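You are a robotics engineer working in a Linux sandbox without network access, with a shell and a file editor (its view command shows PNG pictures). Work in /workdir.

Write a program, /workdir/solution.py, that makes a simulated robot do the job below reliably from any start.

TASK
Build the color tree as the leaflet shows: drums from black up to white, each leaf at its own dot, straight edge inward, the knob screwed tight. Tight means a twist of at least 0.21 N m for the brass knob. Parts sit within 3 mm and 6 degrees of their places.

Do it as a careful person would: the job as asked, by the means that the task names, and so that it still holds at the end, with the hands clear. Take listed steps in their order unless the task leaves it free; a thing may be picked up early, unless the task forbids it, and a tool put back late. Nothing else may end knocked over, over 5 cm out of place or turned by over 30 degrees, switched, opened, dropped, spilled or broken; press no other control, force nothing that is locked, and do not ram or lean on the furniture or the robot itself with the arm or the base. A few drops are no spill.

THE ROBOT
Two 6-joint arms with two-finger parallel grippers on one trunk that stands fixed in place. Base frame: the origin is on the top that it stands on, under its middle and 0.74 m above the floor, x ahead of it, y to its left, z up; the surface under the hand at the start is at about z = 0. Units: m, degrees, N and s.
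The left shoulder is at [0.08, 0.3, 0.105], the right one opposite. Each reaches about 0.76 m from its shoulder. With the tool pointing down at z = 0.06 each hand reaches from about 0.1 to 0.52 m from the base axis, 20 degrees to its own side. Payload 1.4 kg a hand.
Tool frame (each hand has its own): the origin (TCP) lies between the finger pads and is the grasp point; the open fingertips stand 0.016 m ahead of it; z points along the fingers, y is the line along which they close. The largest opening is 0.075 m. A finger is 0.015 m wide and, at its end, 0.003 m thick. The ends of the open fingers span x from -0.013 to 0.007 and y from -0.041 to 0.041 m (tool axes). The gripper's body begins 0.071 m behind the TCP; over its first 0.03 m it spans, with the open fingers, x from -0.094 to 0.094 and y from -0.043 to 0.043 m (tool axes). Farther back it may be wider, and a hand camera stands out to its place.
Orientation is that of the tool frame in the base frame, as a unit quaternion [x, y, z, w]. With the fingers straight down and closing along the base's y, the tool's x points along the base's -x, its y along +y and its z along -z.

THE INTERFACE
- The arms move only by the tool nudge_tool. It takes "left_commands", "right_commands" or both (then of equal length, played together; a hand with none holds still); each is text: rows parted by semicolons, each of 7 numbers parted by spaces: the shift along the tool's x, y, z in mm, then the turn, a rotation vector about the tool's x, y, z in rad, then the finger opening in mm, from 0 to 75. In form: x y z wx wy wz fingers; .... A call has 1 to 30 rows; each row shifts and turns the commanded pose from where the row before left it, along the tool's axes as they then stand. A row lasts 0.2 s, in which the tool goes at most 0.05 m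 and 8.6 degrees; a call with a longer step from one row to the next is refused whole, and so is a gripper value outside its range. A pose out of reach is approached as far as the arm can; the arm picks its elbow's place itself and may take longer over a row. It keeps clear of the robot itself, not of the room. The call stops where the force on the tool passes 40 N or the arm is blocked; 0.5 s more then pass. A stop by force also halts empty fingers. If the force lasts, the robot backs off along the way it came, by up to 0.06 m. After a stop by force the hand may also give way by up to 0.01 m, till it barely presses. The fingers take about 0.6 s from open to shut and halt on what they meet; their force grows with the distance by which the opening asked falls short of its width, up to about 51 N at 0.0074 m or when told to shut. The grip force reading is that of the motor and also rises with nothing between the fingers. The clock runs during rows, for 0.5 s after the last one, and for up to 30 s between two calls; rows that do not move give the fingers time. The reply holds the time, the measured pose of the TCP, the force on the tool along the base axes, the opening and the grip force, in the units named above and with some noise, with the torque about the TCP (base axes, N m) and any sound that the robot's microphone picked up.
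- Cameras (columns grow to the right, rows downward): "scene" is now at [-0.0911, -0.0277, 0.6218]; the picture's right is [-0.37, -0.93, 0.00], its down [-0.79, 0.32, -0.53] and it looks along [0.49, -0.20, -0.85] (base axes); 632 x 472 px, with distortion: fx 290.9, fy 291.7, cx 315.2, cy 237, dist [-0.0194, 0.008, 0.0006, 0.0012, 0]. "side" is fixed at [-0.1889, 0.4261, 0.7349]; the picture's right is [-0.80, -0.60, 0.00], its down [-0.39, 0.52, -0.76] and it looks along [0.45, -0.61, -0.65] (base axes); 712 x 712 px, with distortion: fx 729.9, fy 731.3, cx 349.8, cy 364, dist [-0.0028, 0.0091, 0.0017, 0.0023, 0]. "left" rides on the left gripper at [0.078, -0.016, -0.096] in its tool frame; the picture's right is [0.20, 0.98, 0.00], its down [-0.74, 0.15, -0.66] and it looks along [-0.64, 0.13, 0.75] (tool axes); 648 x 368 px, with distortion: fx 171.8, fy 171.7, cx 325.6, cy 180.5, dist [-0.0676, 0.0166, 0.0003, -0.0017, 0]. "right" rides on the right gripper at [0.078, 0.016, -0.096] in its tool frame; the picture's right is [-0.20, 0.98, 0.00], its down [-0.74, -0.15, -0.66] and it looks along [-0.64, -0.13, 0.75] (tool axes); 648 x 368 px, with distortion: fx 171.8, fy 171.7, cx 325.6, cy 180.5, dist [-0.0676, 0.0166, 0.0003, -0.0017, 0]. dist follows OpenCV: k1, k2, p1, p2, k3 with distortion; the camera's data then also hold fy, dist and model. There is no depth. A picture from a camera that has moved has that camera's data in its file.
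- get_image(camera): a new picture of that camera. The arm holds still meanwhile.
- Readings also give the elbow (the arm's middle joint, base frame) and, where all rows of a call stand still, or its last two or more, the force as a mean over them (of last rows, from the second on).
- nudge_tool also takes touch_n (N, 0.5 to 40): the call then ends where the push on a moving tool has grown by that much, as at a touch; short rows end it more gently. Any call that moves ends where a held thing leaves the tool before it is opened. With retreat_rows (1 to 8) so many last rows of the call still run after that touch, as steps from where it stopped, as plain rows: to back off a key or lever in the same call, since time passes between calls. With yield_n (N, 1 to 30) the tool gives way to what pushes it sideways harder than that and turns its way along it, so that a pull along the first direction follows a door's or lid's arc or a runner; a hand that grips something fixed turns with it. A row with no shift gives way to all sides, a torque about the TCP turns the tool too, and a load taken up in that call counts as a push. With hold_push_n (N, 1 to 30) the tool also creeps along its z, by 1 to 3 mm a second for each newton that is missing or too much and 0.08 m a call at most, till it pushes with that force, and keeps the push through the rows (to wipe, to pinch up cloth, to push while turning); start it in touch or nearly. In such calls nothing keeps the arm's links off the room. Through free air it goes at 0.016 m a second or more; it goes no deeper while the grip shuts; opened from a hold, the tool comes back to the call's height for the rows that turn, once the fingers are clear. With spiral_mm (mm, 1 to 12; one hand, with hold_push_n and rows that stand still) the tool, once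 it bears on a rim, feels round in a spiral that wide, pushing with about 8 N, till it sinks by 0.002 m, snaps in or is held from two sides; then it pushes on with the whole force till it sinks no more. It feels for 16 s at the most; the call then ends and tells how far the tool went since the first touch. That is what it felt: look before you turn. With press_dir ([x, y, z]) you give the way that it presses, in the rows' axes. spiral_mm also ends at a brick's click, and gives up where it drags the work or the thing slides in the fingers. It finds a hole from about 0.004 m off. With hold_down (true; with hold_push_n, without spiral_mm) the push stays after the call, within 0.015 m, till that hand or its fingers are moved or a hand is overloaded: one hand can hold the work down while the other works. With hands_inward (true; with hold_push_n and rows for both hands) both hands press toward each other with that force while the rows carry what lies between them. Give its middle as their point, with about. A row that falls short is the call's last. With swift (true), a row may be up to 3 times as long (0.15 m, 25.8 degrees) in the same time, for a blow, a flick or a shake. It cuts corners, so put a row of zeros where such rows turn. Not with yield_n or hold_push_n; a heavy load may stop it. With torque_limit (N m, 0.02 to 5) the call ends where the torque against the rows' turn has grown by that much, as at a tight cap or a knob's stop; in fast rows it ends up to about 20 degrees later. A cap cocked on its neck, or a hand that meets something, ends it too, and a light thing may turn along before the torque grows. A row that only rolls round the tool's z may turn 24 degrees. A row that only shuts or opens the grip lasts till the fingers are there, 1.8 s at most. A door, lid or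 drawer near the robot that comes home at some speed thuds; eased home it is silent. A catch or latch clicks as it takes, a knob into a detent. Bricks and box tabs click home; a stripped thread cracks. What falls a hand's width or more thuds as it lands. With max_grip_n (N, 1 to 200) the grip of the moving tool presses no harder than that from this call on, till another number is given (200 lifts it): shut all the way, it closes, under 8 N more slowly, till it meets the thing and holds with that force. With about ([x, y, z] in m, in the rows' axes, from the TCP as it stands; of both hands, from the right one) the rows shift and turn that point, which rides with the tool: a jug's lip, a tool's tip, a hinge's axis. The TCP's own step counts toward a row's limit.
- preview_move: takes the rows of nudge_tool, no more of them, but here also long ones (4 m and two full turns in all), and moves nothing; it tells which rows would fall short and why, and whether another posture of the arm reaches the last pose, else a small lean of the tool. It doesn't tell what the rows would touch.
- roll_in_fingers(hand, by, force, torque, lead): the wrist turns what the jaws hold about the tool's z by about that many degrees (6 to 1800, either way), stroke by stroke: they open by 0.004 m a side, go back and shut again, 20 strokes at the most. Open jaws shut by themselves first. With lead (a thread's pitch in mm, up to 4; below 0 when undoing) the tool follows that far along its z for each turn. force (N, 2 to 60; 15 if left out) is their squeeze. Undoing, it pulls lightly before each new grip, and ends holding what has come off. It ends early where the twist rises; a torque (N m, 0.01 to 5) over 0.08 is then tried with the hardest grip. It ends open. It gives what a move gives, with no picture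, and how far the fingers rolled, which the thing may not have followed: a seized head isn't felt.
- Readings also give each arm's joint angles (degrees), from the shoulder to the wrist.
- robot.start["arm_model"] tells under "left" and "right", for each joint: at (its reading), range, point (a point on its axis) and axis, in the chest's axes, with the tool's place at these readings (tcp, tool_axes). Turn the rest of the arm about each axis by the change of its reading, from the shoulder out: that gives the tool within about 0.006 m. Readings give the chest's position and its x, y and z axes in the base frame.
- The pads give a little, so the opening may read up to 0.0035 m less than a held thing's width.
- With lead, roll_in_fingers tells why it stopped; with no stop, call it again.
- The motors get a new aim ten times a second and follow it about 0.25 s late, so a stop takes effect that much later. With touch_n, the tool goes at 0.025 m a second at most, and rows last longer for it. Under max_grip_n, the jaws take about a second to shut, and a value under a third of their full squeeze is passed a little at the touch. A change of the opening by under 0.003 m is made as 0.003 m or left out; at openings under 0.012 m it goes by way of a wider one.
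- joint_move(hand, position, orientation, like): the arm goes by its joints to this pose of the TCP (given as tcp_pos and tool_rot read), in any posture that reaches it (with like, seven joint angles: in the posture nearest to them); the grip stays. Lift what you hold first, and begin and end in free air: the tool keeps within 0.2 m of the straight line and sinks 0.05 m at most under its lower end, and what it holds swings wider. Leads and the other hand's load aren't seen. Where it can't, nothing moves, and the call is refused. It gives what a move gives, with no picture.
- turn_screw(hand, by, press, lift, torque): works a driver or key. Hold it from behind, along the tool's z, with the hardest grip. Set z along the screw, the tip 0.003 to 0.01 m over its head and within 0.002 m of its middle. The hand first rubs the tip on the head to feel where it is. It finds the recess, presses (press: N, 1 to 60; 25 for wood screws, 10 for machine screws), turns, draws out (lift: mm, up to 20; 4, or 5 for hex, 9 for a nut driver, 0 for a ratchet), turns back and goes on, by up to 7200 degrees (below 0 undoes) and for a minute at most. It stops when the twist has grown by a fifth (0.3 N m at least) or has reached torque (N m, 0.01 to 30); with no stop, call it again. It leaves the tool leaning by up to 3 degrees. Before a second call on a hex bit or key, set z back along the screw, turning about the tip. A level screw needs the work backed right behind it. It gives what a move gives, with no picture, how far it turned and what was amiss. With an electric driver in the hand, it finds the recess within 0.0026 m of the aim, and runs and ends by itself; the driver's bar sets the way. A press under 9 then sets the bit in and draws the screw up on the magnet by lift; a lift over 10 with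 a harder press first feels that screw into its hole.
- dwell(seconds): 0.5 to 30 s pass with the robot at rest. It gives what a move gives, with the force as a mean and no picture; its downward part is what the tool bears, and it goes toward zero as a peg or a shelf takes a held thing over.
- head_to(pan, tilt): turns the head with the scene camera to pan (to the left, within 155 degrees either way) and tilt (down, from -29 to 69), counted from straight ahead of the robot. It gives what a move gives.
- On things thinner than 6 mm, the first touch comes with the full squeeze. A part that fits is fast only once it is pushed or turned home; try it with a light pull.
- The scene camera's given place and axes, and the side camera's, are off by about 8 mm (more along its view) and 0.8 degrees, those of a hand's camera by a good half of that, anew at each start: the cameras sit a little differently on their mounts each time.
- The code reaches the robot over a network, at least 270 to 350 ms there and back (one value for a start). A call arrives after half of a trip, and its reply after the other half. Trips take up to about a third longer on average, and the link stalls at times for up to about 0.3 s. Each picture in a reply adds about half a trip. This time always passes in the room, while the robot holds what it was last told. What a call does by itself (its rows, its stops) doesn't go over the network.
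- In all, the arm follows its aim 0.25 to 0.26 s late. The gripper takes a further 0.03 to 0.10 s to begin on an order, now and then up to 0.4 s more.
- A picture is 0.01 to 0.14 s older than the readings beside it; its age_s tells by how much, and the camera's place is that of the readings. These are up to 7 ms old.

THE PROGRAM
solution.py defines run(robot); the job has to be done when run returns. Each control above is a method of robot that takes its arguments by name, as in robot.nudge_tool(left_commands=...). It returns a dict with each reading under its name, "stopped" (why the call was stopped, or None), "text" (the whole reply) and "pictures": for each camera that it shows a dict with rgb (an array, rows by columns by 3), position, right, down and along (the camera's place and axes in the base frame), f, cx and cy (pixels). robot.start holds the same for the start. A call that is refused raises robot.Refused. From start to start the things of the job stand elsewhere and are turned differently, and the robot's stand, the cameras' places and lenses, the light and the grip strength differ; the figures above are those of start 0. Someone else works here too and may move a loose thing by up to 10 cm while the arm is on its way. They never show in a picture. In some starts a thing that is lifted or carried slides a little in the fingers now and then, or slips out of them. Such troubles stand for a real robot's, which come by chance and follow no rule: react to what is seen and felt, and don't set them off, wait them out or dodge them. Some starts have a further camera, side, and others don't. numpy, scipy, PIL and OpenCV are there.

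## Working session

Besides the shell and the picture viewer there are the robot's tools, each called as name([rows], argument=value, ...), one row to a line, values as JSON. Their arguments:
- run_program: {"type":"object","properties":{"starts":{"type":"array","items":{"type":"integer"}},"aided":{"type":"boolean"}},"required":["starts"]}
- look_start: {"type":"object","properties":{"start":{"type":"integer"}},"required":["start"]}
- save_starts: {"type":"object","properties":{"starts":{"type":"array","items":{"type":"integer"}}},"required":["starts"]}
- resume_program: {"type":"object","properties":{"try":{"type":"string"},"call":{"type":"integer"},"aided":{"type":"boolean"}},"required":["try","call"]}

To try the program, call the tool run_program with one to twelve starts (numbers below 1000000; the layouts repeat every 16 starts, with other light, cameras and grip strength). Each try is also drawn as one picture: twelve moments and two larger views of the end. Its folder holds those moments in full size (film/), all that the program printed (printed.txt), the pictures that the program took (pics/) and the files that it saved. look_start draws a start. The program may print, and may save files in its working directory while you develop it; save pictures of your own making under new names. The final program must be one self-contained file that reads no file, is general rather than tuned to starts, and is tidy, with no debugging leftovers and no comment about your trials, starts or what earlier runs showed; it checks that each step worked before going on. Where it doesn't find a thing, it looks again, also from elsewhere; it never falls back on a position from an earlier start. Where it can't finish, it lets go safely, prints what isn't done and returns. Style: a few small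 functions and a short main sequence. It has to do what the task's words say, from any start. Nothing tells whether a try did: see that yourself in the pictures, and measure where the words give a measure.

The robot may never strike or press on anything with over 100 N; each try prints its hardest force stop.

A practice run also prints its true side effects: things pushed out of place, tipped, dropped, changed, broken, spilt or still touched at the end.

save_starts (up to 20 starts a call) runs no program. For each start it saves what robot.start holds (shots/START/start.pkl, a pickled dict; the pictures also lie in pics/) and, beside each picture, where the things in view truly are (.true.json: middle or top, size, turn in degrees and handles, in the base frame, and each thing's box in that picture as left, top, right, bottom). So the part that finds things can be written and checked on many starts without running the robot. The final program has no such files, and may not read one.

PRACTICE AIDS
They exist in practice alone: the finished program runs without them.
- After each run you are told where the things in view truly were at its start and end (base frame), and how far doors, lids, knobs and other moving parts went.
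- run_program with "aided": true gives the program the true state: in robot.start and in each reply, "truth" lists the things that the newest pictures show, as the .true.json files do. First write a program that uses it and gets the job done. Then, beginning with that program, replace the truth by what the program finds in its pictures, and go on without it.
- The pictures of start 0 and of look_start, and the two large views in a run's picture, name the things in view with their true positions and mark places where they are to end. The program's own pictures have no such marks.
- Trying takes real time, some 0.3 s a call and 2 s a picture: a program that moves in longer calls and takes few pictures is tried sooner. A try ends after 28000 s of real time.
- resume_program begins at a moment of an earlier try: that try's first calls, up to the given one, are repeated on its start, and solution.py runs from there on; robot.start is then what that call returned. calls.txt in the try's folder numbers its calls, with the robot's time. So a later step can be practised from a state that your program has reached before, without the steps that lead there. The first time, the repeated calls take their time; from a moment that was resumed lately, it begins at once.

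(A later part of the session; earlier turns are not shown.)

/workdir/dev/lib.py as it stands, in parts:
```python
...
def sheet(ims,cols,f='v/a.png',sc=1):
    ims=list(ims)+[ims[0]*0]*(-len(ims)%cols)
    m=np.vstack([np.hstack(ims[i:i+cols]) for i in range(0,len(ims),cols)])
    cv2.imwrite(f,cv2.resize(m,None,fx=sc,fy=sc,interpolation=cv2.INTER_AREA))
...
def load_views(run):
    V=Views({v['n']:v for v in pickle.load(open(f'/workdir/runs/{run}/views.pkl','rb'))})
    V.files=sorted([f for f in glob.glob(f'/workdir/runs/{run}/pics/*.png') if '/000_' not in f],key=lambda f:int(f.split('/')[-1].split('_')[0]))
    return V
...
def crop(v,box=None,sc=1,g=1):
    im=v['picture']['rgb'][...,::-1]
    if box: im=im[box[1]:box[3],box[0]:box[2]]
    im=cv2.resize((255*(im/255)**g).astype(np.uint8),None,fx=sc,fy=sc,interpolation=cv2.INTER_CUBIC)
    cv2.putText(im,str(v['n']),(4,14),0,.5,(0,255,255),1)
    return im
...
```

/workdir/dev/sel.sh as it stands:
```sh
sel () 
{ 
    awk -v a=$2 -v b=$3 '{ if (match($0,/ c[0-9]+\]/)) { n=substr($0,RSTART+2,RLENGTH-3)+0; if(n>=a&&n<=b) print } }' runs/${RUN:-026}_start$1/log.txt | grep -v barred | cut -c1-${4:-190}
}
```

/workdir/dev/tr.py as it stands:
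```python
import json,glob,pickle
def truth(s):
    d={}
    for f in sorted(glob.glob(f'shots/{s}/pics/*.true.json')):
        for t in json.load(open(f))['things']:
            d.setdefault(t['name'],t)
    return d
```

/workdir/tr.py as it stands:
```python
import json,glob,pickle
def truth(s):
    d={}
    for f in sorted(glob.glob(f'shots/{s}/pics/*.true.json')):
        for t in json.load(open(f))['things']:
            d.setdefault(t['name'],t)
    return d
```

```bash
cd /workdir && . dev/sel.sh; RUN=027 sel 5 46 125 185 | grep -v -E "expect|grip " | head -110
```

```text
[146s c46]      left at [294. 112. 148.] err [0.6 0.9 0.2] 0.7 F [1.5 0.8 0. ] M [0.02, 0.0, 0.03] w 0.003 58.300
[148s c47]      left at [294. 112. 148.] err [0.5 0.9 0.1] 0.8 F [0.9 0.2 0. ] M [0.03, 0.01, 0.05] w 0.050 0.000
[150s c48]      left at [318. 147. 176.] err [-0.7 -3.2  0.8] 0.7 F [-2.2 -0.9 -0.3] M [-0.02, -0.01, -0.02] w 0.050 0.100
[150s c49]   find yellow 0.42 next 0.11 [243.7  81.1   2. ] -115.000
[150s c49]   fit #47 18 l yellow 0.49/87  inn [ 3.3 -2.7  3.   0.8  1.6 -0.4]  vs truth [ 65.2 -25.3  63.3] [90.8  0.  -0.6] tilt 90
[150s c49] gather yellow left [227.3  62.2  15.1] 0.916
[159s c50]      left at [224.  72.  87.] err [ 0.1  0.4 -0.4] 0.3 F [-0.4  0.4 -0.2] M [-0.04, 0.01, 0.02] w 0.064 0.000
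[159s c51]   fit #48 19 l yellow 0.55/54  inn [ 2.9  2.2 -1.  -0.7 -1.2  0.4]  vs truth [ 65.3 -28.   67. ] [90.1 -1.2 -1.2] tilt 90
[163s c52]      left at [226.  69.  54.] err [ 1.5 -0.3  0.4] 0.2 F [0.3 0.  0.2] M [0.04, 0.02, 0.02] w 0.064 0.100
[163s c53]   fit #49 20 l yellow 0.52/52  inn [ 0.5  0.6 -0.2 -0.2 -0.3  0. ]  vs truth [ 65.  -27.9  66.4] [90.1 -1.  -1.1] tilt 90
[166s c54]      left at [224.  70.  34.] err [-0.5  0.6 -0.1] 0.2 F [ 0.  -0.2 -0.1] M [0.01, 0.0, 0.01] w 0.064 0.000
[166s c55]   fit #50 21 l yellow 0.55/50  inn [ 0.7  0.4  0.1 -0.1 -0.2  0.1]  vs truth [ 64.6 -28.2  66.3] [90.1 -1.1 -1.1] tilt 90
[169s c56]      left at [226.  67.  20.] err [ 1.3 -2.1  6.1] 0.7 F [0.6 1.1 0.7] M [0.0, -0.03, 0.02] w 0.064 0.100
[171s c58]      left at [225.  66.  19.] err [ 0.9 -2.5  5.8] 0.7 F [0.1 0.6 2.4] M [-0.01, 0.02, -0.03] w 0.037 59.100
[171s c58] hold yellow 0.037
[174s c59]      left at [225.  68.  73.] err [-0.   1.4 -6.1] 0.6 F [-1.   0.9 -1.7] M [-0.03, -0.04, -0.04] w 0.037 58.900
[174s c60]   fit #51 23 l yellow 0.50/45  inn [-0.5 -2.3 -0.6 -2.5  0.  -0.1]  vs truth [ 66.  -27.6  64.5] [87.2 -0.9 -1.2] tilt 90
[174s c60] meeting 20 1.000 0.059
[180s c61]      left at [228. 123.  82.] err [ 0.3  0.3 -1.8] 0.4 F [-0.8  0.1 -1. ] M [0.03, -0.04, -0.01] w 0.037 59.300
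[180s c62]   fit #52 24 s yellow 0.42/83  inn [ 1.2  3.4 -1.9  1.   0.2  0.1]  vs truth [61.  16.3 18.8] [ 56.1 -18.3   8.3] tilt 60
[180s c63]   fit #53 25 l yellow 0.43/45  inn [-0.9 -2.8  0.5  1.2 -0.6 -0. ]  vs truth [58.5 14.8 15.6] [ 57.4 -18.9   8.1] tilt 60
[188s c64]      right at [161. -32. 137.] err [ 0.4  1.3 -0.5] 0.6 F [0.5 0.5 0.2] M [-0.02, -0.04, -0.03] w 0.028 0.000
[189s c65]      right at [161. -32. 137.] err [ 0.6  0.8 -0.5] 0.1 F [0.9 0.5 1.1] M [-0.02, 0.02, 0.01] w 0.028 0.000
[189s c66]   fit #54 26 r yellow 0.40/69  inn [ 2.8  9.2 -0.2  0.6  0.3  0.2]  vs truth [64.7 17.6 25.3] [ 57.5 -18.4   8.8] tilt 60
[193s c67]      right at [176. -11. 175.] err [ 0.2 -1.1 -0.8] 0.3 F [-1.2 -0.2  0.4] M [0.02, -0.01, -0.03] w 0.028 0.000
[193s c68]   fit #55 27 r yellow 0.40/85  inn [ 0.9  3.  -0.7 -0.1  0.3  0.3]  vs truth [62.8 16.3 20.7] [ 56.8 -18.4   8.9] tilt 60
[198s c69]      right at [180.  35. 143.] err [-0.7 -0.5 -2. ] 0.3 F [-0.3 -0.3  0.6] M [-0.02, -0.01, -0.05] w 0.028 0.000
[198s c70]   fit #56 28 r yellow 0.44/85  inn [-0.4  3.5 -1.3  0.   0.1  0.3]  vs truth [63.1 18.  21.1] [ 56.8 -18.6   8.9] tilt 60
[201s c71]      right at [184.  60. 129.] err [ 0.5 -0.1  0.4] 0.1 F [ 0.4  0.3 -0.2] M [-0.03, -0.04, 0.02] w 0.028 0.000
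[201s c72]   fit #57 29 r yellow 0.44/71  inn [ 0.3  2.3 -1.7  0.2  0.4  0.1]  vs truth [63.8 17.5 20.8] [ 56.9 -18.4   8.9] tilt 60
[204s c73]      right at [183.  61. 129.] err [0.1 0.3 0.5] 0.1 F [ 0.2 -0.1 -0.1] M [0.03, 0.04, -0.02] w 0.003 59.300
[204s c73] hold yellow 0.003
[206s c74]      left at [229. 123.  83.] err [ 0.5 -0.  -0. ] 0.1 F [-0.5  0.1 -0.6] M [0.01, -0.05, 0.02] w 0.062 0.100
[207s c75]      left at [243. 145. 123.] err [-0.5 -2.6 -0.4] 0.7 F [-0.8  0.9 -1.1] M [0.0, 0.04, 0.05] w 0.062 0.100
[207s c76]   fit #58 30 l yellow 0.44/49  inn [-0.8 -0.2  1.7  0.  -0.2 -0.1]  vs truth [60.3 17.3 20.5] [ 57.  -18.7   8.3] tilt 61
[212s c77]      left at [229. 361. 378.] err [-0.1 -1.1 -3.5] 1.7 F [ 0.1 -0.2 -0.5] M [-0.04, -0.01, 0.01] w 0.062 0.000
[216s c78]      right at [215.  40. 122.] err [-4.7 -0.9 -3.7] 0.9 F [-0.8 -0.5 -0.2] M [0.0, 0.02, 0.01] w 0.003 58.700
[218s c79]      right at [216.  40. 122.] err [-4.1 -1.  -3.7] 0.8 F [-0.1 -0.9 -0.6] M [0.0, -0.02, 0.0] w 0.050 0.200
[220s c80]      right at [201.   7. 154.] err [1.7 4.3 3.2] 1.0 F [0.6 2.  0.7] M [-0.01, -0.02, 0.01] w 0.050 0.000
[220s c81]   find yellow -0.09 next -0.14 [461.8 703.5   2. ] 45.000
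[220s c82]   find yellow 0.20 next 0.11 [263.2 104.2   2. ] -165.000
[220s c82]   fit #59 32 s yellow 0.49/65  inn [ 0.7  0.5 -0.6  1.1 -2.  -0.5]  vs truth [-12.4  59.9  65.5] [-88.9   1.1  -2. ] tilt 90
[227s c83]      right at [ 232. -364.  380.] err [ 3.  -2.8 -1.3] 0.9 F [ 1.1  1.8 -0.3] M [-0.04, -0.05, -0.02] w 0.050 0.100
[227s c83] gather yellow left [241.4 101.9  15.1] 20.963
[233s c84]      left at [231. 132.  79.] err [-0.1 -1.6  1.3] 0.3 F [-0.5  0.3  0.1] M [0.02, -0.02, -0.01] w 0.065 0.100
[233s c85]   fit #60 33 l yellow 0.55/64  inn [ 2.5 -2.4  0.4 -1.2 -0.2  0.2]  vs truth [-14.6  58.8  68.3] [-90.2   1.2  -1.7] tilt 90
[237s c86]      left at [232. 121.  47.] err [-0.5  0.7  0. ] 0.1 F [-0.6  0.1 -0.6] M [-0.03, -0.01, 0.0] w 0.065 0.100
[237s c87]   fit #61 34 l yellow 0.56/62  inn [ 0.6 -0.9  0.2 -0.2  0.1  0.1]  vs truth [-14.8  59.2  68.6] [-90.3   1.   -1.7] tilt 90
[241s c88]      left at [234. 114.  29.] err [ 0.1  0.2 -0. ] 0.2 F [-0.3  0.1 -1. ] M [-0.01, 0.0, -0.01] w 0.065 0.000
[241s c89]   fit #62 35 l yellow 0.54/62  inn [ 0.4 -0.3  0.3 -0.1 -0.2  0.3]  vs truth [-14.9  59.1  68.5] [-90.4   1.   -1.4] tilt 90
[244s c90]      left at [238. 106.  16.] err [ 1.9 -1.3  6.5] 0.7 F [0.1 0.3 6.9] M [0.01, 0.11, -0.07] w 0.065 0.100
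[246s c92]      left at [238. 105.  16.] err [ 1.6 -2.2  6.5] 0.7 F [-0.5  1.2  5.2] M [0.07, 0.08, 0.02] w 0.037 58.800
[246s c92] hold yellow 0.037
[249s c93]      left at [236. 107.  70.] err [-2.   2.2 -6. ] 1.0 F [ 0.3  0.  -1.5] M [0.04, -0.05, -0.01] w 0.037 59.100
[249s c94]   fit #63 37 l yellow 0.59/38  inn [ 0.5  0.1  0.7 -0.3  0.6  0. ]  vs truth [-14.8  60.1  69.1] [-91.5   0.6  -1.6] tilt 91
[249s c94] meeting 195 1.000 0.048
[255s c95]      left at [308.  32. 127.] err [-1.4  0.9 -3.5] 0.7 F [-0.3 -0.9 -0.2] M [0.04, 0.04, 0.01] w 0.037 58.800
[255s c96]   fit #64 38 s yellow 0.17/63 BAD inn [ 1.4  1.  -0.3 -1.5  0.5  0.2]  vs truth [-29.4  27.1  22. ] [-45.3   7.8   2.2] tilt 44
[255s c97]   fit #65 39 l yellow 0.32/40  inn [ 0.6  0.7  2.1 -3.7  0.3 -0. ]  vs truth [-27.   26.4  25. ] [-47.5   7.7   2.4] tilt 44
[262s c98]      right at [ 307. -120.  231.] err [0.6 1.5 1.3] 0.4 F [-0.6  0.5  0.5] M [0.0, 0.03, -0.01] w 0.028 0.100
[262s c99]   fit #66 40 r yellow 0.13/64 BAD inn [ 0.5 -2.  -2.  -0.1 -0.1 -0. ]  vs truth [-30.4  28.7  24. ] [-47.6   7.3   2.4] tilt 44
[266s c100]      right at [ 328. -132.  198.] err [-1.8 -0.7 -1.9] 0.3 F [-1.6  0.8 -0.8] M [-0.03, -0.02, 0.0] w 0.028 0.100
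[266s c101]   fit #67 41 r yellow 0.20/80  inn [-0.2 -1.2 -5.7  1.6 -0.3 -0.5]  vs truth [-31.5  30.   21. ] [-45.9   6.9   1.9] tilt 44
[270s c102]      right at [331. -75. 183.] err [ 1.3  0.5 -0.2] 0.2 F [-1.   0.  -0.6] M [-0.03, 0.0, -0.01] w 0.028 0.000
[270s c103]   fit #68 42 r yellow 0.15/78  inn [-0.1  1.3  0.5  0.4  0.  -0.1]  vs truth [-28.9  28.5  22.2] [-46.4   7.2   2.1] tilt 44
[273s c104]      right at [334. -48. 174.] err [1.4 0.1 0.1] 0.5 F [-0.2 -0.5  0.4] M [-0.01, 0.03, -0.04] w 0.028 0.000
[273s c105]   fit #69 43 r yellow 0.20/65  inn [ 0.   1.2  0.  -0.3  0.1 -0.2]  vs truth [-28.7  28.5  22.1] [-46.9   7.2   2.2] tilt 44
[276s c106]      right at [333. -47. 176.] err [-0.7  0.9  1.7] 0.6 F [ 0.7  1.1 -0.7] M [-0.23, -0.05, -0.01] w 0.003 58.900
[276s c106] hold yellow 0.003
[278s c107]      left at [308.  33. 126.] err [-0.2  1.3 -1.6] 0.4 F [ 0.  -0.1  0. ] M [0.03, 0.01, 0.03] w 0.062 0.100
[279s c108]      left at [271.  52. 153.] err [ 2.8 -3.5  6.9] 1.4 F [1.2 0.1 0.5] M [-0.01, -0.04, -0.01] w 0.062 0.000
[279s c109]   fit #70 44 l yellow 0.26/66  inn [-0.4 -0.3  0.4  0.1  0.6 -0.1]  vs truth [-31.3  30.   26.8] [-46.2   7.9   2. ] tilt 46
[284s c110]      left at [228. 366. 381.] err [-1.6  4.3 -0.4] 1.4 F [ 0.7 -0.2 -1.9] M [-0.01, -0.04, 0.03] w 0.062 0.100
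[285s c111]      left at [228. 365. 381.] err [-1.   3.3 -0.3] 1.4 F [ 0.2 -1.  -0.9] M [0.01, -0.01, 0.04] w 0.062 0.200
[289s c112]      right at [148.  86. 140.] err [-2.2 -3.7 -0.3] 1.1 F [ 0.1 -1.3  0. ] M [0.02, -0.01, 0.06] w 0.003 58.900
[291s c113]      right at [150.  87. 142.] err [-1.1 -2.5  1.3] 0.5 F [-0.2 -1.6 -0.9] M [0.0, 0.01, 0.03] w 0.050 0.100
[293s c114]      right at [124.  71. 177.] err [-1.9 -1.1 -6.1] 1.0 F [ 0.8 -0.4 -1.1] M [0.03, 0.03, 0.04] w 0.050 0.200
[293s c115]   find yellow nothing
[293s c116]   find yellow 0.08 next 0.02 [155.8  93.6   2. ] -10.000
[293s c116]   fit #71 46 s yellow 0.11/31 BAD inn [ 1.1  0.1  0.  -0.3  0.2  0. ]  vs truth [-42.3  56.2  66.1] [ 26.7 112.1 112.6] tilt 90
[300s c117]      right at [ 230. -365.  382.] err [ 0.5 -3.6  0.7] 0.8 F [-0.3 -0.1  0.4] M [-0.03, 0.01, -0.04] w 0.050 0.100
[300s c117] gather yellow left [175.8  86.   16.5] 10.000
[307s c118]      left at [175.  82.  88.] err [ 1.  -1.8  1. ] 0.5 F [ 0.2 -0.6  0.3] M [0.03, 0.0, -0.01] w 0.065 0.000
[308s c119]      left at [175.  82.  88.] err [ 1.2 -1.4  0.8] 0.7 F [-0.8 -0.9  0.1] M [0.03, -0.01, 0.01] w 0.065 0.000
[308s c120]   fit #72 47 l yellow 0.11/84 BAD inn [ 0.7  0.4 -0.6 -1.3  0.2  0.3]  vs truth [-42.6  56.9  66.4] [ 26.8 111.  113.7] tilt 90
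[308s c120] TROUBLE the yellow leaf is not where it was
[308s c121]   find yellow 0.38 next 0.10 [188.2  94.2   2. ] -165.000
[308s c121]   fit #73 48 l yellow 0.45/87  inn [-1.2 -2.1 -3.9  0.8  0.6 -1.3]  vs truth [-10.8  61.   68.1] [-89.2   1.1  -3.1] tilt 90
[308s c121] gather yellow left [169.3  89.1  18.2] 9.107
[314s c122]      left at [174.  88.  91.] err [ 1.  -0.6  1. ] 0.1 F [ 0.   1.1 -0.3] M [-0.03, 0.0, -0.02] w 0.065 0.100
[314s c123]   fit #74 49 l yellow 0.54/62  inn [-0.1 -0.5 -0.7 -0.4 -0.3  0.4]  vs truth [-10.8  61.3  67.6] [-89.4   1.2  -2.6] tilt 90
[318s c124]      left at [170.  94.  55.] err [-0.1 -0.   0.1] 0.1 F [-0.1  0.7 -0.1] M [0.01, -0.01, 0.02] w 0.065 0.000
[318s c125]   fit #75 50 l yellow 0.45/50  inn [ 0.7 -1.   0.5 -0.2 -0.1  0. ]  vs truth [-11.4  60.4  68.4] [-89.5   1.   -2.7] tilt 90
```

```bash
cd /workdir && . dev/sel.sh; RUN=027 sel 1 56 110 175 | grep -v -E "expect|grip " | head -75; echo; RUN=027 sel 5 126 170 150 | grep -v -E "expect|grip |   (left|right) at" | head -30; RUN=027 sel 15 40 70 150 | grep -v -E "expect|grip |   (left|right) at" | head -30
```

```text
[166s c56]      left at [317. 231. 170.] err [2.4 0.  0.4] 0.4 F [1.1 0.5 0.1] M [-0.01, -0.03, -0.01] w 0.003 58.000
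[173s c57]      left at [ 270. -170.  130.] err [-3.4  2.1  1.6] 1.0 F [-0.8 -0.3  0.5] M [0.01, 0.0, -0.01] w 0.003 58.200
[175s c58]      left at [ 271. -171.  131.] err [-1.9  1.7  2.7] 0.7 F [-0.4  0.9  0.8] M [0.0, 0.01, 0.02] w 0.050 0.000
[177s c59]      left at [ 245. -138.  150.] err [ 2.1 -3.8  0.1] 0.5 F [ 2.  -1.1 -0.3] M [-0.02, -0.02, -0.03] w 0.050 0.000
[177s c60]   find purple 0.05 next -0.02 [ 298.3 -286.2    2. ] 120.000
[177s c60]   fit #52 25 l purple 0.22/85  inn [ 0.  -0.7  0.9  1.7  1.   3.9]  vs truth [ 27.3 -70.5  45.3] [78.8 58.4 61.9] tilt 75
[184s c61]      left at [234. 365. 381.] err [ 4.4  3.7 -0.5] 0.7 F [ 0.9 -0.9 -1. ] M [0.03, -0.05, 0.04] w 0.050 0.000
[184s c61] gather purple right [ 290.7 -267.9   17.4] 4.092
[190s c62]      right at [ 285. -267.   88.] err [-0.5 -0.2  0.6] 0.2 F [ 0.5  0.4 -0.6] M [-0.01, 0.0, -0.02] w 0.064 0.000
[190s c63]   fit #53 26 r purple 0.06/71 BAD inn [-0.6  1.7  4.4 -0.6 -0.4  0.1]  vs truth [ 31.7 -69.2  47.1] [78.5 57.7 61.7] tilt 75
[190s c63] TROUBLE the purple leaf is not where it was
[190s c64]   find purple 0.07 next 0.03 [ 326.3 -264.1    2. ] 40.000
[190s c64]   fit #54 27 r purple 0.24/65  inn [-0.7 -0.2  1.8  2.   0.6 -1.9]  vs truth [ 52.9 -48.   46.2] [-88.    2.   -5.1] tilt 75
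[190s c64] gather purple right [ 338.3 -247.3   17.4] 8.516
[199s c65]      right at [ 322. -238.   83.] err [0.4 0.6 0.3] 0.2 F [-1.2 -0.4  0.5] M [-0.03, 0.0, -0.01] w 0.064 0.100
[199s c66]   fit #55 28 r purple 0.18/71  inn [-0.1 -0.4  0.4  1.1 -0.7 -0.3]  vs truth [ 52.7 -47.8  46.5] [-87.3   1.4  -4.7] tilt 75
[203s c67]      right at [ 326. -243.   49.] err [ 0.5 -0.1 -0.2] 0.3 F [ 0.5  0.2 -0.5] M [0.01, 0.0, -0.01] w 0.064 0.100
[203s c68]   fit #56 29 r purple 0.14/58 BAD inn [ 0.   0.  -0.1  0.5 -0.3 -0.2]  vs truth [ 52.7 -48.   46.4] [-87.1   1.2  -4.7] tilt 75
[203s c68] TROUBLE the purple leaf is not where it was
[203s c69]   find purple 0.03 next -0.03 [ 332.1 -263.5    2. ] 50.000
[203s c69]   fit #57 30 r purple 0.25/64  inn [-3.4  0.1  4.2 -1.8  5.7 -0.3]  vs truth [ 54.9 -48.2  45.9] [-91.8  -0.6  -0.1] tilt 75
[203s c69] gather purple right [ 338.7 -245.5   16.5] 11.574
[209s c70]      right at [ 320. -234.   82.] err [ 0.5 -0.1  0.5] 0.2 F [ 0.  -0.8  0.3] M [0.02, -0.02, 0.03] w 0.064 0.100
[209s c71]   fit #58 31 r purple 0.25/73  inn [-0.9  0.1 -0.1  0.2 -0.2  0.4]  vs truth [ 54.5 -48.9  45.9] [-91.3  -0.3   0.9] tilt 75
[213s c72]      right at [ 324. -239.   47.] err [-0.3  0.7 -0.1] 0.2 F [-0.3  0.   0.8] M [-0.01, -0.02, -0.01] w 0.064 0.000
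[213s c73]   fit #59 32 r purple 0.28/62  inn [-0.1 -0.1  0.  -0.  -0.2 -0.1]  vs truth [ 54.8 -48.6  46.1] [-91.4  -0.6   0.8] tilt 75
[216s c74]      right at [ 327. -242.   28.] err [-0.1  0.1 -0.1] 0.1 F [-0.8  0.  -0.2] M [0.02, -0.02, 0.01] w 0.064 0.000
[216s c75]   fit #60 33 r purple 0.32/44  inn [ 0.1  0.3 -0.3  0.  -0.1 -0.4]  vs truth [ 55.1 -48.7  45.8] [-91.4  -0.9   0.5] tilt 75
[219s c76]      right at [ 332. -243.   14.] err [1.9 2.1 7. ] 0.8 F [-2.4  1.3  6.9] M [-0.06, 0.19, -0.13] w 0.064 0.100
[222s c78]      right at [ 329. -247.   13.] err [-1.5 -1.8  6.2] 0.8 F [-1.9  0.5  6.4] M [0.06, 0.05, 0.0] w 0.038 57.800
[222s c78] hold purple 0.038
[225s c79]      right at [ 328. -247.   68.] err [-1.2 -0.3 -4.8] 0.4 F [-0.7 -0.9 -1.7] M [-0.02, -0.06, 0.03] w 0.038 57.600
[225s c80]   fit #61 35 r purple 0.18/16  inn [ 0.  -2.   2.6 -0.   0.1  0. ]  vs truth [ 50.2 -53.8  45.4] [-91.5  -2.1   3.3] tilt 68
[225s c80] meeting 7 1.000 0.016
[230s c81]      right at [216. -95. 140.] err [-0.8 -1.6 -3.1] 0.6 F [ 0.1 -0.1 -0.7] M [0.01, -0.01, 0.02] w 0.038 58.300
[230s c82]   fit 36 s purple 0.00/0
[230s c83]   fit #62 37 r purple 0.23/16  inn [-0.  -0.1  0.1 -0.4  0.1  0. ]  vs truth [58.5 -9.7  2.2] [-60.  -24.6 -14.5] tilt 43
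[238s c84]      left at [160.  56. 186.] err [-0.7  0.7 -3.3] 0.3 F [-1.6  0.7 -1.3] M [-0.03, 0.01, -0.03] w 0.028 0.000
[240s c85]      left at [161.  56. 189.] err [ 0.2  0.1 -0.2] 0.2 F [-0.9  0.3  0.5] M [0.02, -0.04, 0.01] w 0.028 0.000
[240s c86]   fit #63 38 l purple 0.11/61 BAD inn [ 1.4 -1.4 -0.1  3.5 -0.1  0. ]  vs truth [59.7 -8.5  4.6] [-56.3 -25.  -13.6] tilt 43
[244s c87]      left at [167.  33. 219.] err [-0.4  0.2 -2.2] 0.2 F [-0.6  0.2  0.3] M [-0.02, 0.01, 0.03] w 0.028 0.100
[244s c88]   fit #64 39 l purple 0.07/78 BAD inn [ 0.  -3.1 -0.3  0.1 -0.1  0.1]  vs truth [ 59.5 -10.6   5.3] [-59.7 -24.7 -14.3] tilt 43
[248s c89]      left at [174. -10. 189.] err [ 0.1 -0.7  1.6] 0.4 F [0.  0.2 0. ] M [0.02, 0.03, 0.0] w 0.028 0.000
[248s c90]   fit #65 40 l purple 0.05/61 BAD inn [-0.1 -0.1  0.2 -2.2 -0.   0.1]  vs truth [58.4 -8.5  3.3] [-61.9 -24.4 -14.9] tilt 43
[252s c91]      left at [177. -32. 169.] err [-0.1  0.3  0.1] 0.2 F [-0.2 -0.9  0. ] M [0.03, -0.05, 0.01] w 0.028 0.100
[252s c92]   fit #66 41 l purple 0.09/56 BAD inn [ 0.7 -1.8 -2.1  1.9  0.1 -0.1]  vs truth [61.1 -9.8  3.9] [-57.8 -24.8 -14.2] tilt 43
[255s c93]      left at [177. -32. 169.] err [-0.2 -0.   0.1] 0.1 F [ 0.2  0.6 -0.6] M [-0.01, -0.01, 0.01] w 0.000 41.200
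[255s c93] hold purple 0.000
[255s c93] TROUBLE the fingers missed the purple leaf
[256s c94]      left at [177. -32. 169.] err [-0.4 -0.1  0.2] 0.1 F [ 0.2  0.8 -0.3] M [0.02, -0.03, 0.03] w 0.015 0.000
[258s c95]      left at [172.   5. 195.] err [ 0.6 -1.1 -4.8] 0.8 F [ 0.   0.2 -0.9] M [-0.03, 0.01, 0.01] w 0.015 0.000
[264s c96]      left at [229. 364. 380.] err [-0.6  2.  -1.3] 0.7 F [-0.1 -0.9 -0.8] M [0.0, -0.01, 0.03] w 0.015 0.100
[264s c96] meeting 9 1.000 0.016
[268s c97]      right at [133. -68.  86.] err [-0.3 -0.7  1.3] 0.2 F [-0.3  0.7  0.8] M [-0.03, 0.01, -0.05] w 0.037 57.700
[268s c98]   fit 42 s purple 0.00/0
[268s c99]   fit #67 43 r purple 0.23/15  inn [-0.  -0.1  0.7 -0.3  0.1  0. ]  vs truth [ 20.2 -15.2   4.3] [-37.3  -2.6  -2.9] tilt 15
[276s c100]      left at [127.  89. 161.] err [-0.2  0.1  2. ] 0.7 F [ 0.3 -0.6  1.1] M [0.03, 0.02, 0.01] w 0.028 0.100
[278s c101]      left at [127.  90. 158.] err [-0.2  0.5 -0.5] 0.3 F [-0.2 -0.2  0.8] M [0.0, 0.01, 0.0] w 0.028 0.100
[278s c102]   fit #68 44 l purple 0.10/60 BAD inn [ 0.8  1.7 -1.   3.7 -0.1 -0.2]  vs truth [ 20.3 -13.1   2.7] [-33.3  -2.9  -2.9] tilt 15
[282s c103]      left at [147.  65. 183.] err [-0.6 -0.8 -0.4] 0.3 F [-0.8  0.  -1.7] M [0.02, 0.0, 0.02] w 0.028 0.000
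[282s c104]   fit #69 45 l purple 0.08/78 BAD inn [ 0.1 -3.2 -0.9 -2.1 -0.   0.2]  vs truth [ 22.2 -16.5   5.6] [-39.3  -2.5  -2.8] tilt 15
[286s c105]      left at [131.  25. 152.] err [-0.2 -0.   1.3] 0.3 F [0.3 0.2 0.7] M [0.04, 0.02, -0.02] w 0.028 0.100
[286s c106]   fit #70 46 l purple 0.06/78 BAD inn [ 0.6 -0.6 -1.1  3.1  0.1 -0.2]  vs truth [ 21.4 -14.7   3.9] [-34.1  -2.7  -3. ] tilt 15
[290s c107]      left at [122.   4. 133.] err [ 0.   1.  -0.5] 0.2 F [-0.5  0.2  0.3] M [0.01, 0.0, -0.03] w 0.028 0.000
[290s c108]   fit #71 47 l purple 0.09/56 BAD inn [ 0.1 -2.2 -0.3  2.7 -0.  -0.1]  vs truth [ 21.5 -15.7   5.4] [-34.5  -2.7  -2.9] tilt 15
[293s c109]      left at [122.   4. 133.] err [-0.2  0.3 -0.2] 0.1 F [-0.2  0.3  0.6] M [0.01, -0.01, 0.0] w 0.000 44.200
[293s c109] hold purple 0.000
[293s c109] TROUBLE the fingers missed the purple leaf
[295s c110]      left at [123.   4. 133.] err [ 0.4 -0.1  0.4] 0.2 F [0.1 0.4 1. ] M [0.03, 0.01, 0.02] w 0.015 0.000

[322s c127]   fit #76 51 l yellow 0.44/45  inn [ 0.9 -0.5  0.3 -0.1  0.1  0.1]  vs truth [-11.8  60.2  68.3] [-89.5   1.2  -2.7] tilt 90
[327s c130] hold yellow 0.037
[329s c132]   fit #77 53 l yellow 0.65/15  inn [ 0.3 -0.6  0.6 -0.7  0.2 -0. ]  vs truth [-11.5  63.   70.7] [-91.2   0.   -1.4] tilt 91
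[329s c132] meeting 208 1.000 0.023
[336s c134]   fit #78 54 s yellow 0.38/72  inn [ 0.3 -0.9  1.1  0.9  0.   0.2]  vs truth [-4.8 38.  26. ] [-42.8  11.7   3.3] tilt 45
[336s c135]   fit #79 55 l yellow 0.50/16  inn [ 0.6  0.9  0.1 -0.   0.3  0. ]  vs truth [-3.7 36.8 25. ] [-42.9  12.1   3.2] tilt 45
[345s c138]   fit #80 56 r yellow 0.24/58  inn [-1.2 -2.3  0.6 -0.6  0.1  0.1]  vs truth [-3.6 39.1 27.1] [-43.4  11.9   3.2] tilt 45
[349s c140]   fit #81 57 r yellow 0.20/82  inn [-0.8  0.5 -0.7 -0.1 -0.3 -0. ]  vs truth [-3.3 38.6 24.7] [-43.3  11.4   3.3] tilt 45
[354s c142]   fit #82 58 r yellow 0.31/82  inn [-0.6 -0.5 -0.1  0.1 -0.1 -0.6]  vs truth [-3.6 38.7 25.5] [-43.3  11.4   2.6] tilt 45
[357s c144]   fit #83 59 r yellow 0.34/67  inn [-0.1 -0.8  0.3 -0.6 -0.3 -0.4]  vs truth [-4.2 38.6 26.1] [-43.9  11.3   2.9] tilt 45
[360s c145] hold yellow 0.003
[363s c148]   fit #84 60 l yellow 0.40/61  inn [ 0.3  0.5  0.2 -0.3  0.3  0.1]  vs truth [-4.1 38.7 26. ] [-43.7  11.9   3.2] tilt 45
[375s c153]   find yellow nothing
[375s c154]   find yellow 0.32 next 0.09 [250.1 -77.    2. ] -145.000
[375s c154]   fit #85 62 s yellow 0.54/77  inn [ 1.1 -0.8 -0.  -1.  -1.1 -0.3]  vs truth [ 41.4 -56.2  65.2] [89.   0.2 -0.4] tilt 90
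[386s c157]   fit #86 63 l first holder 0.24/50  inn [-1.1  0.7 -1.   0.1  0.1  0. ] 
[386s c157]   fit #87 63 l green 0.25/75  inn [-0.5  1.5 -1.1 -0.3  0.2  0.3]  vs truth [ 5.1 -2.7  0. ] [ 0.3  0.7 -0.9] tilt 1
[386s c157]   fit #88 63 l purple 0.45/75  inn [ 0.3  0.6 -1.2  0.1  0.1 -0.1]  vs truth [ 4.2 -2.3 -1.3] [ 0.   0.7 -1.2] tilt 0
[386s c157]   fit #89 63 l red 0.49/76  inn [-0.1  0.1 -0.4 -0.3  0.2 -0. ]  vs truth [ 5.5 -3.9 -0.4] [-0.2  0.5 -1.2] tilt 0
[389s c159]   fit #90 64 l first holder 0.45/30  inn [-0.3 -0.2 -0.7  0.1  0.1 -0.1] 
[389s c159]   fit #91 64 l green 0.27/75  inn [-0.4 -0.2 -0.8  0.1 -0.1  0. ]  vs truth [ 4.8 -4.   0.1] [ 0.4  0.6 -1.1] tilt 1
[389s c159]   fit #92 64 l purple 0.49/75  inn [ 0.1 -0.1 -1.   0.3 -0.1 -0.2]  vs truth [ 4.  -2.9 -1.2] [ 0.2  0.5 -1.4] tilt 0
[389s c159]   fit #93 64 l red 0.52/76  inn [ 0.1 -0.2 -0.6  0.2  0.1 -0.1]  vs truth [ 5.7 -4.3 -0.7] [ 0.   0.5 -1.3] tilt 0
[393s c161]   fit #94 65 l first holder 0.41/25  inn [-0.3 -0.2 -0.4 -0.   0.   0. ] 
[393s c161]   fit #95 65 l green 0.23/75  inn [-0.6 -0.1 -0.8  0.1  0.   0.1]  vs truth [ 4.6 -4.   0. ] [ 0.4  0.8 -1. ] tilt 1
[393s c161]   fit #96 65 l purple 0.47/75  inn [ 0.2  0.2 -1.   0.4  0.1 -0.2]  vs truth [ 4.2 -2.8 -1.3] [ 0.3  0.6 -1.4] tilt 0
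[393s c161]   fit #97 65 l red 0.50/76  inn [ 0.2  0.1 -0.7  0.3  0.2 -0.1]  vs truth [ 5.7 -4.2 -0.8] [ 0.2  0.6 -1.3] tilt 0
[396s c162] hold green 0.003
[406s c166] nish
[406s c166] cpu 30.366
[125s c41]   find knob 0.17 next -0.40 [ -33. -416.    0.] 99.000
[125s c41]   fit #30 18 s knob 0.42/50  inn [-0.9 -2.1 -0.1 -0.  -0.  -0. ]  vs truth [-16.8   6.4  -0.1]  tilt 0
[125s c41]   find white -0.10 next -0.30 [201. 430.   0.] -124.000
[137s c44]   find white -0.32 next -0.39 [84. 22.  0.] 178.000
[148s c47]   find white -0.23 next -0.29 [582.  97.   0.] 167.000
[157s c50]   find white -0.25 next -0.26 [ 273. -776.    0.] 109.000
[165s c53]   find white -0.14 next -0.18 [ 87. 424.   0.] -66.000
[174s c56]   find white 0.30 next -0.29 [  39. -464.    0.] 90.000
[174s c56]   fit #31 23 r white 0.49/60  inn [ 1.2  2.3  0.7  0.  -0.1  0. ]  vs truth [  -2.3 -321.8    0.2]  tilt 0
[179s c58]   fit #32 24 r first holder 0.46/52  inn [ 1.8 -0.5  0.2 -0.1  0.   0. ] 
[179s c58]   fit #33 24 r teal 0.58/51  inn [-0.7  0.2  0.  -0.8  0.3 -0.4]  vs truth [-22.5  -3.4   1. ] [-0.8  0.3 -2.1] tilt 1
[179s c58]   fit #34 24 r blue 0.49/76  inn [ 0.6 -0.3 -1.2 -0.8  0.5  0.1]  vs truth [-18.5  -5.7  -1.3] [-0.8  0.5 -1.7] tilt 0
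[179s c58]   fit #35 24 r pink 0.49/73  inn [-0.5  0.2 -0.2 -0.2  0.2 -0.1]  vs truth [-19.4  -4.    0.8] [-0.2  0.2 -1.9] tilt 1
[179s c58]   fit #36 24 r orange 0.48/73  inn [-0.2  0.  -0.2 -0.4  0.3  0.1]  vs truth [-20.5  -4.2   0.8] [-0.4  0.3 -1.7] tilt 1
[183s c60]   fit #37 25 r first holder 0.58/27  inn [-0. -0. -0. -0. -0. -0.] 
[183s c60]   fit #38 25 r teal 0.49/65  inn [-0.6 -0.3 -0.2  0.3  0.7 -0.3]  vs truth [-22.6  -3.7   0.9] [-0.3  0.9 -2.2] tilt 1
[183s c60]   fit #39 25 r blue 0.51/76  inn [ 0.1 -0.  -0.7  0.1  0.  -0.1]  vs truth [-18.4  -5.5  -0.9] [-0.5  0.4 -2. ] tilt 0
[183s c60]   fit #40 25 r pink 0.44/73  inn [-0.8  0.2  0.   0.2  0.4 -0.2]  vs truth [-19.9  -3.8   0.9] [-0.   0.5 -2.2] tilt 1
[183s c60]   fit #41 25 r orange 0.47/73  inn [-0.7 -0.1  0.1  0.1  0.2 -0.1]  vs truth [-21.2  -4.1   1. ] [-0.3  0.4 -1.9] tilt 1
[187s c62]   fit #42 26 r first holder 0.51/20  inn [-0.1  0.5 -0.3  0.   0.   0.1] 
[187s c62]   fit #43 26 r teal 0.55/59  inn [-0.   0.4 -0.3  0.  -0.2 -0.1]  vs truth [-22.1  -3.1   0.7] [-0.4  0.4 -2.2] tilt 1
[187s c62]   fit #44 26 r blue 0.50/71  inn [-0.3  0.6 -0.  -0.1 -0.1 -0.1]  vs truth [-18.5  -4.7  -0.4] [-0.6  0.3 -2. ] tilt 0
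[187s c62]   fit #45 26 r pink 0.43/73  inn [-0.8  0.4 -0.4  0.   0.4 -0. ]  vs truth [-20.1  -3.3   0.5] [-0.1  0.7 -2. ] tilt 1
[187s c62]   fit #46 26 r orange 0.48/73  inn [-0.7  0.1 -0.4 -0.1  0.4  0. ]  vs truth [-21.5  -3.7   0.5] [-0.3  0.7 -1.8] tilt 1
[190s c63] hold orange 0.003
[210s c69] 
[210s c69] cpu 29.688
```

```bash
cd /workdir && cat > dev/t58.py <<'E'
from lib import *
V=load_views('027_start1');W=load_views('027_start5')
sheet([crop(v,sc=.9)[:330,:568] for v in (V[25],V[27],V[31],V[33],V[35],V[39],W[40],W[42],W[46])],3)
E
python3 dev/t58.py
```

```text
(no output)
```

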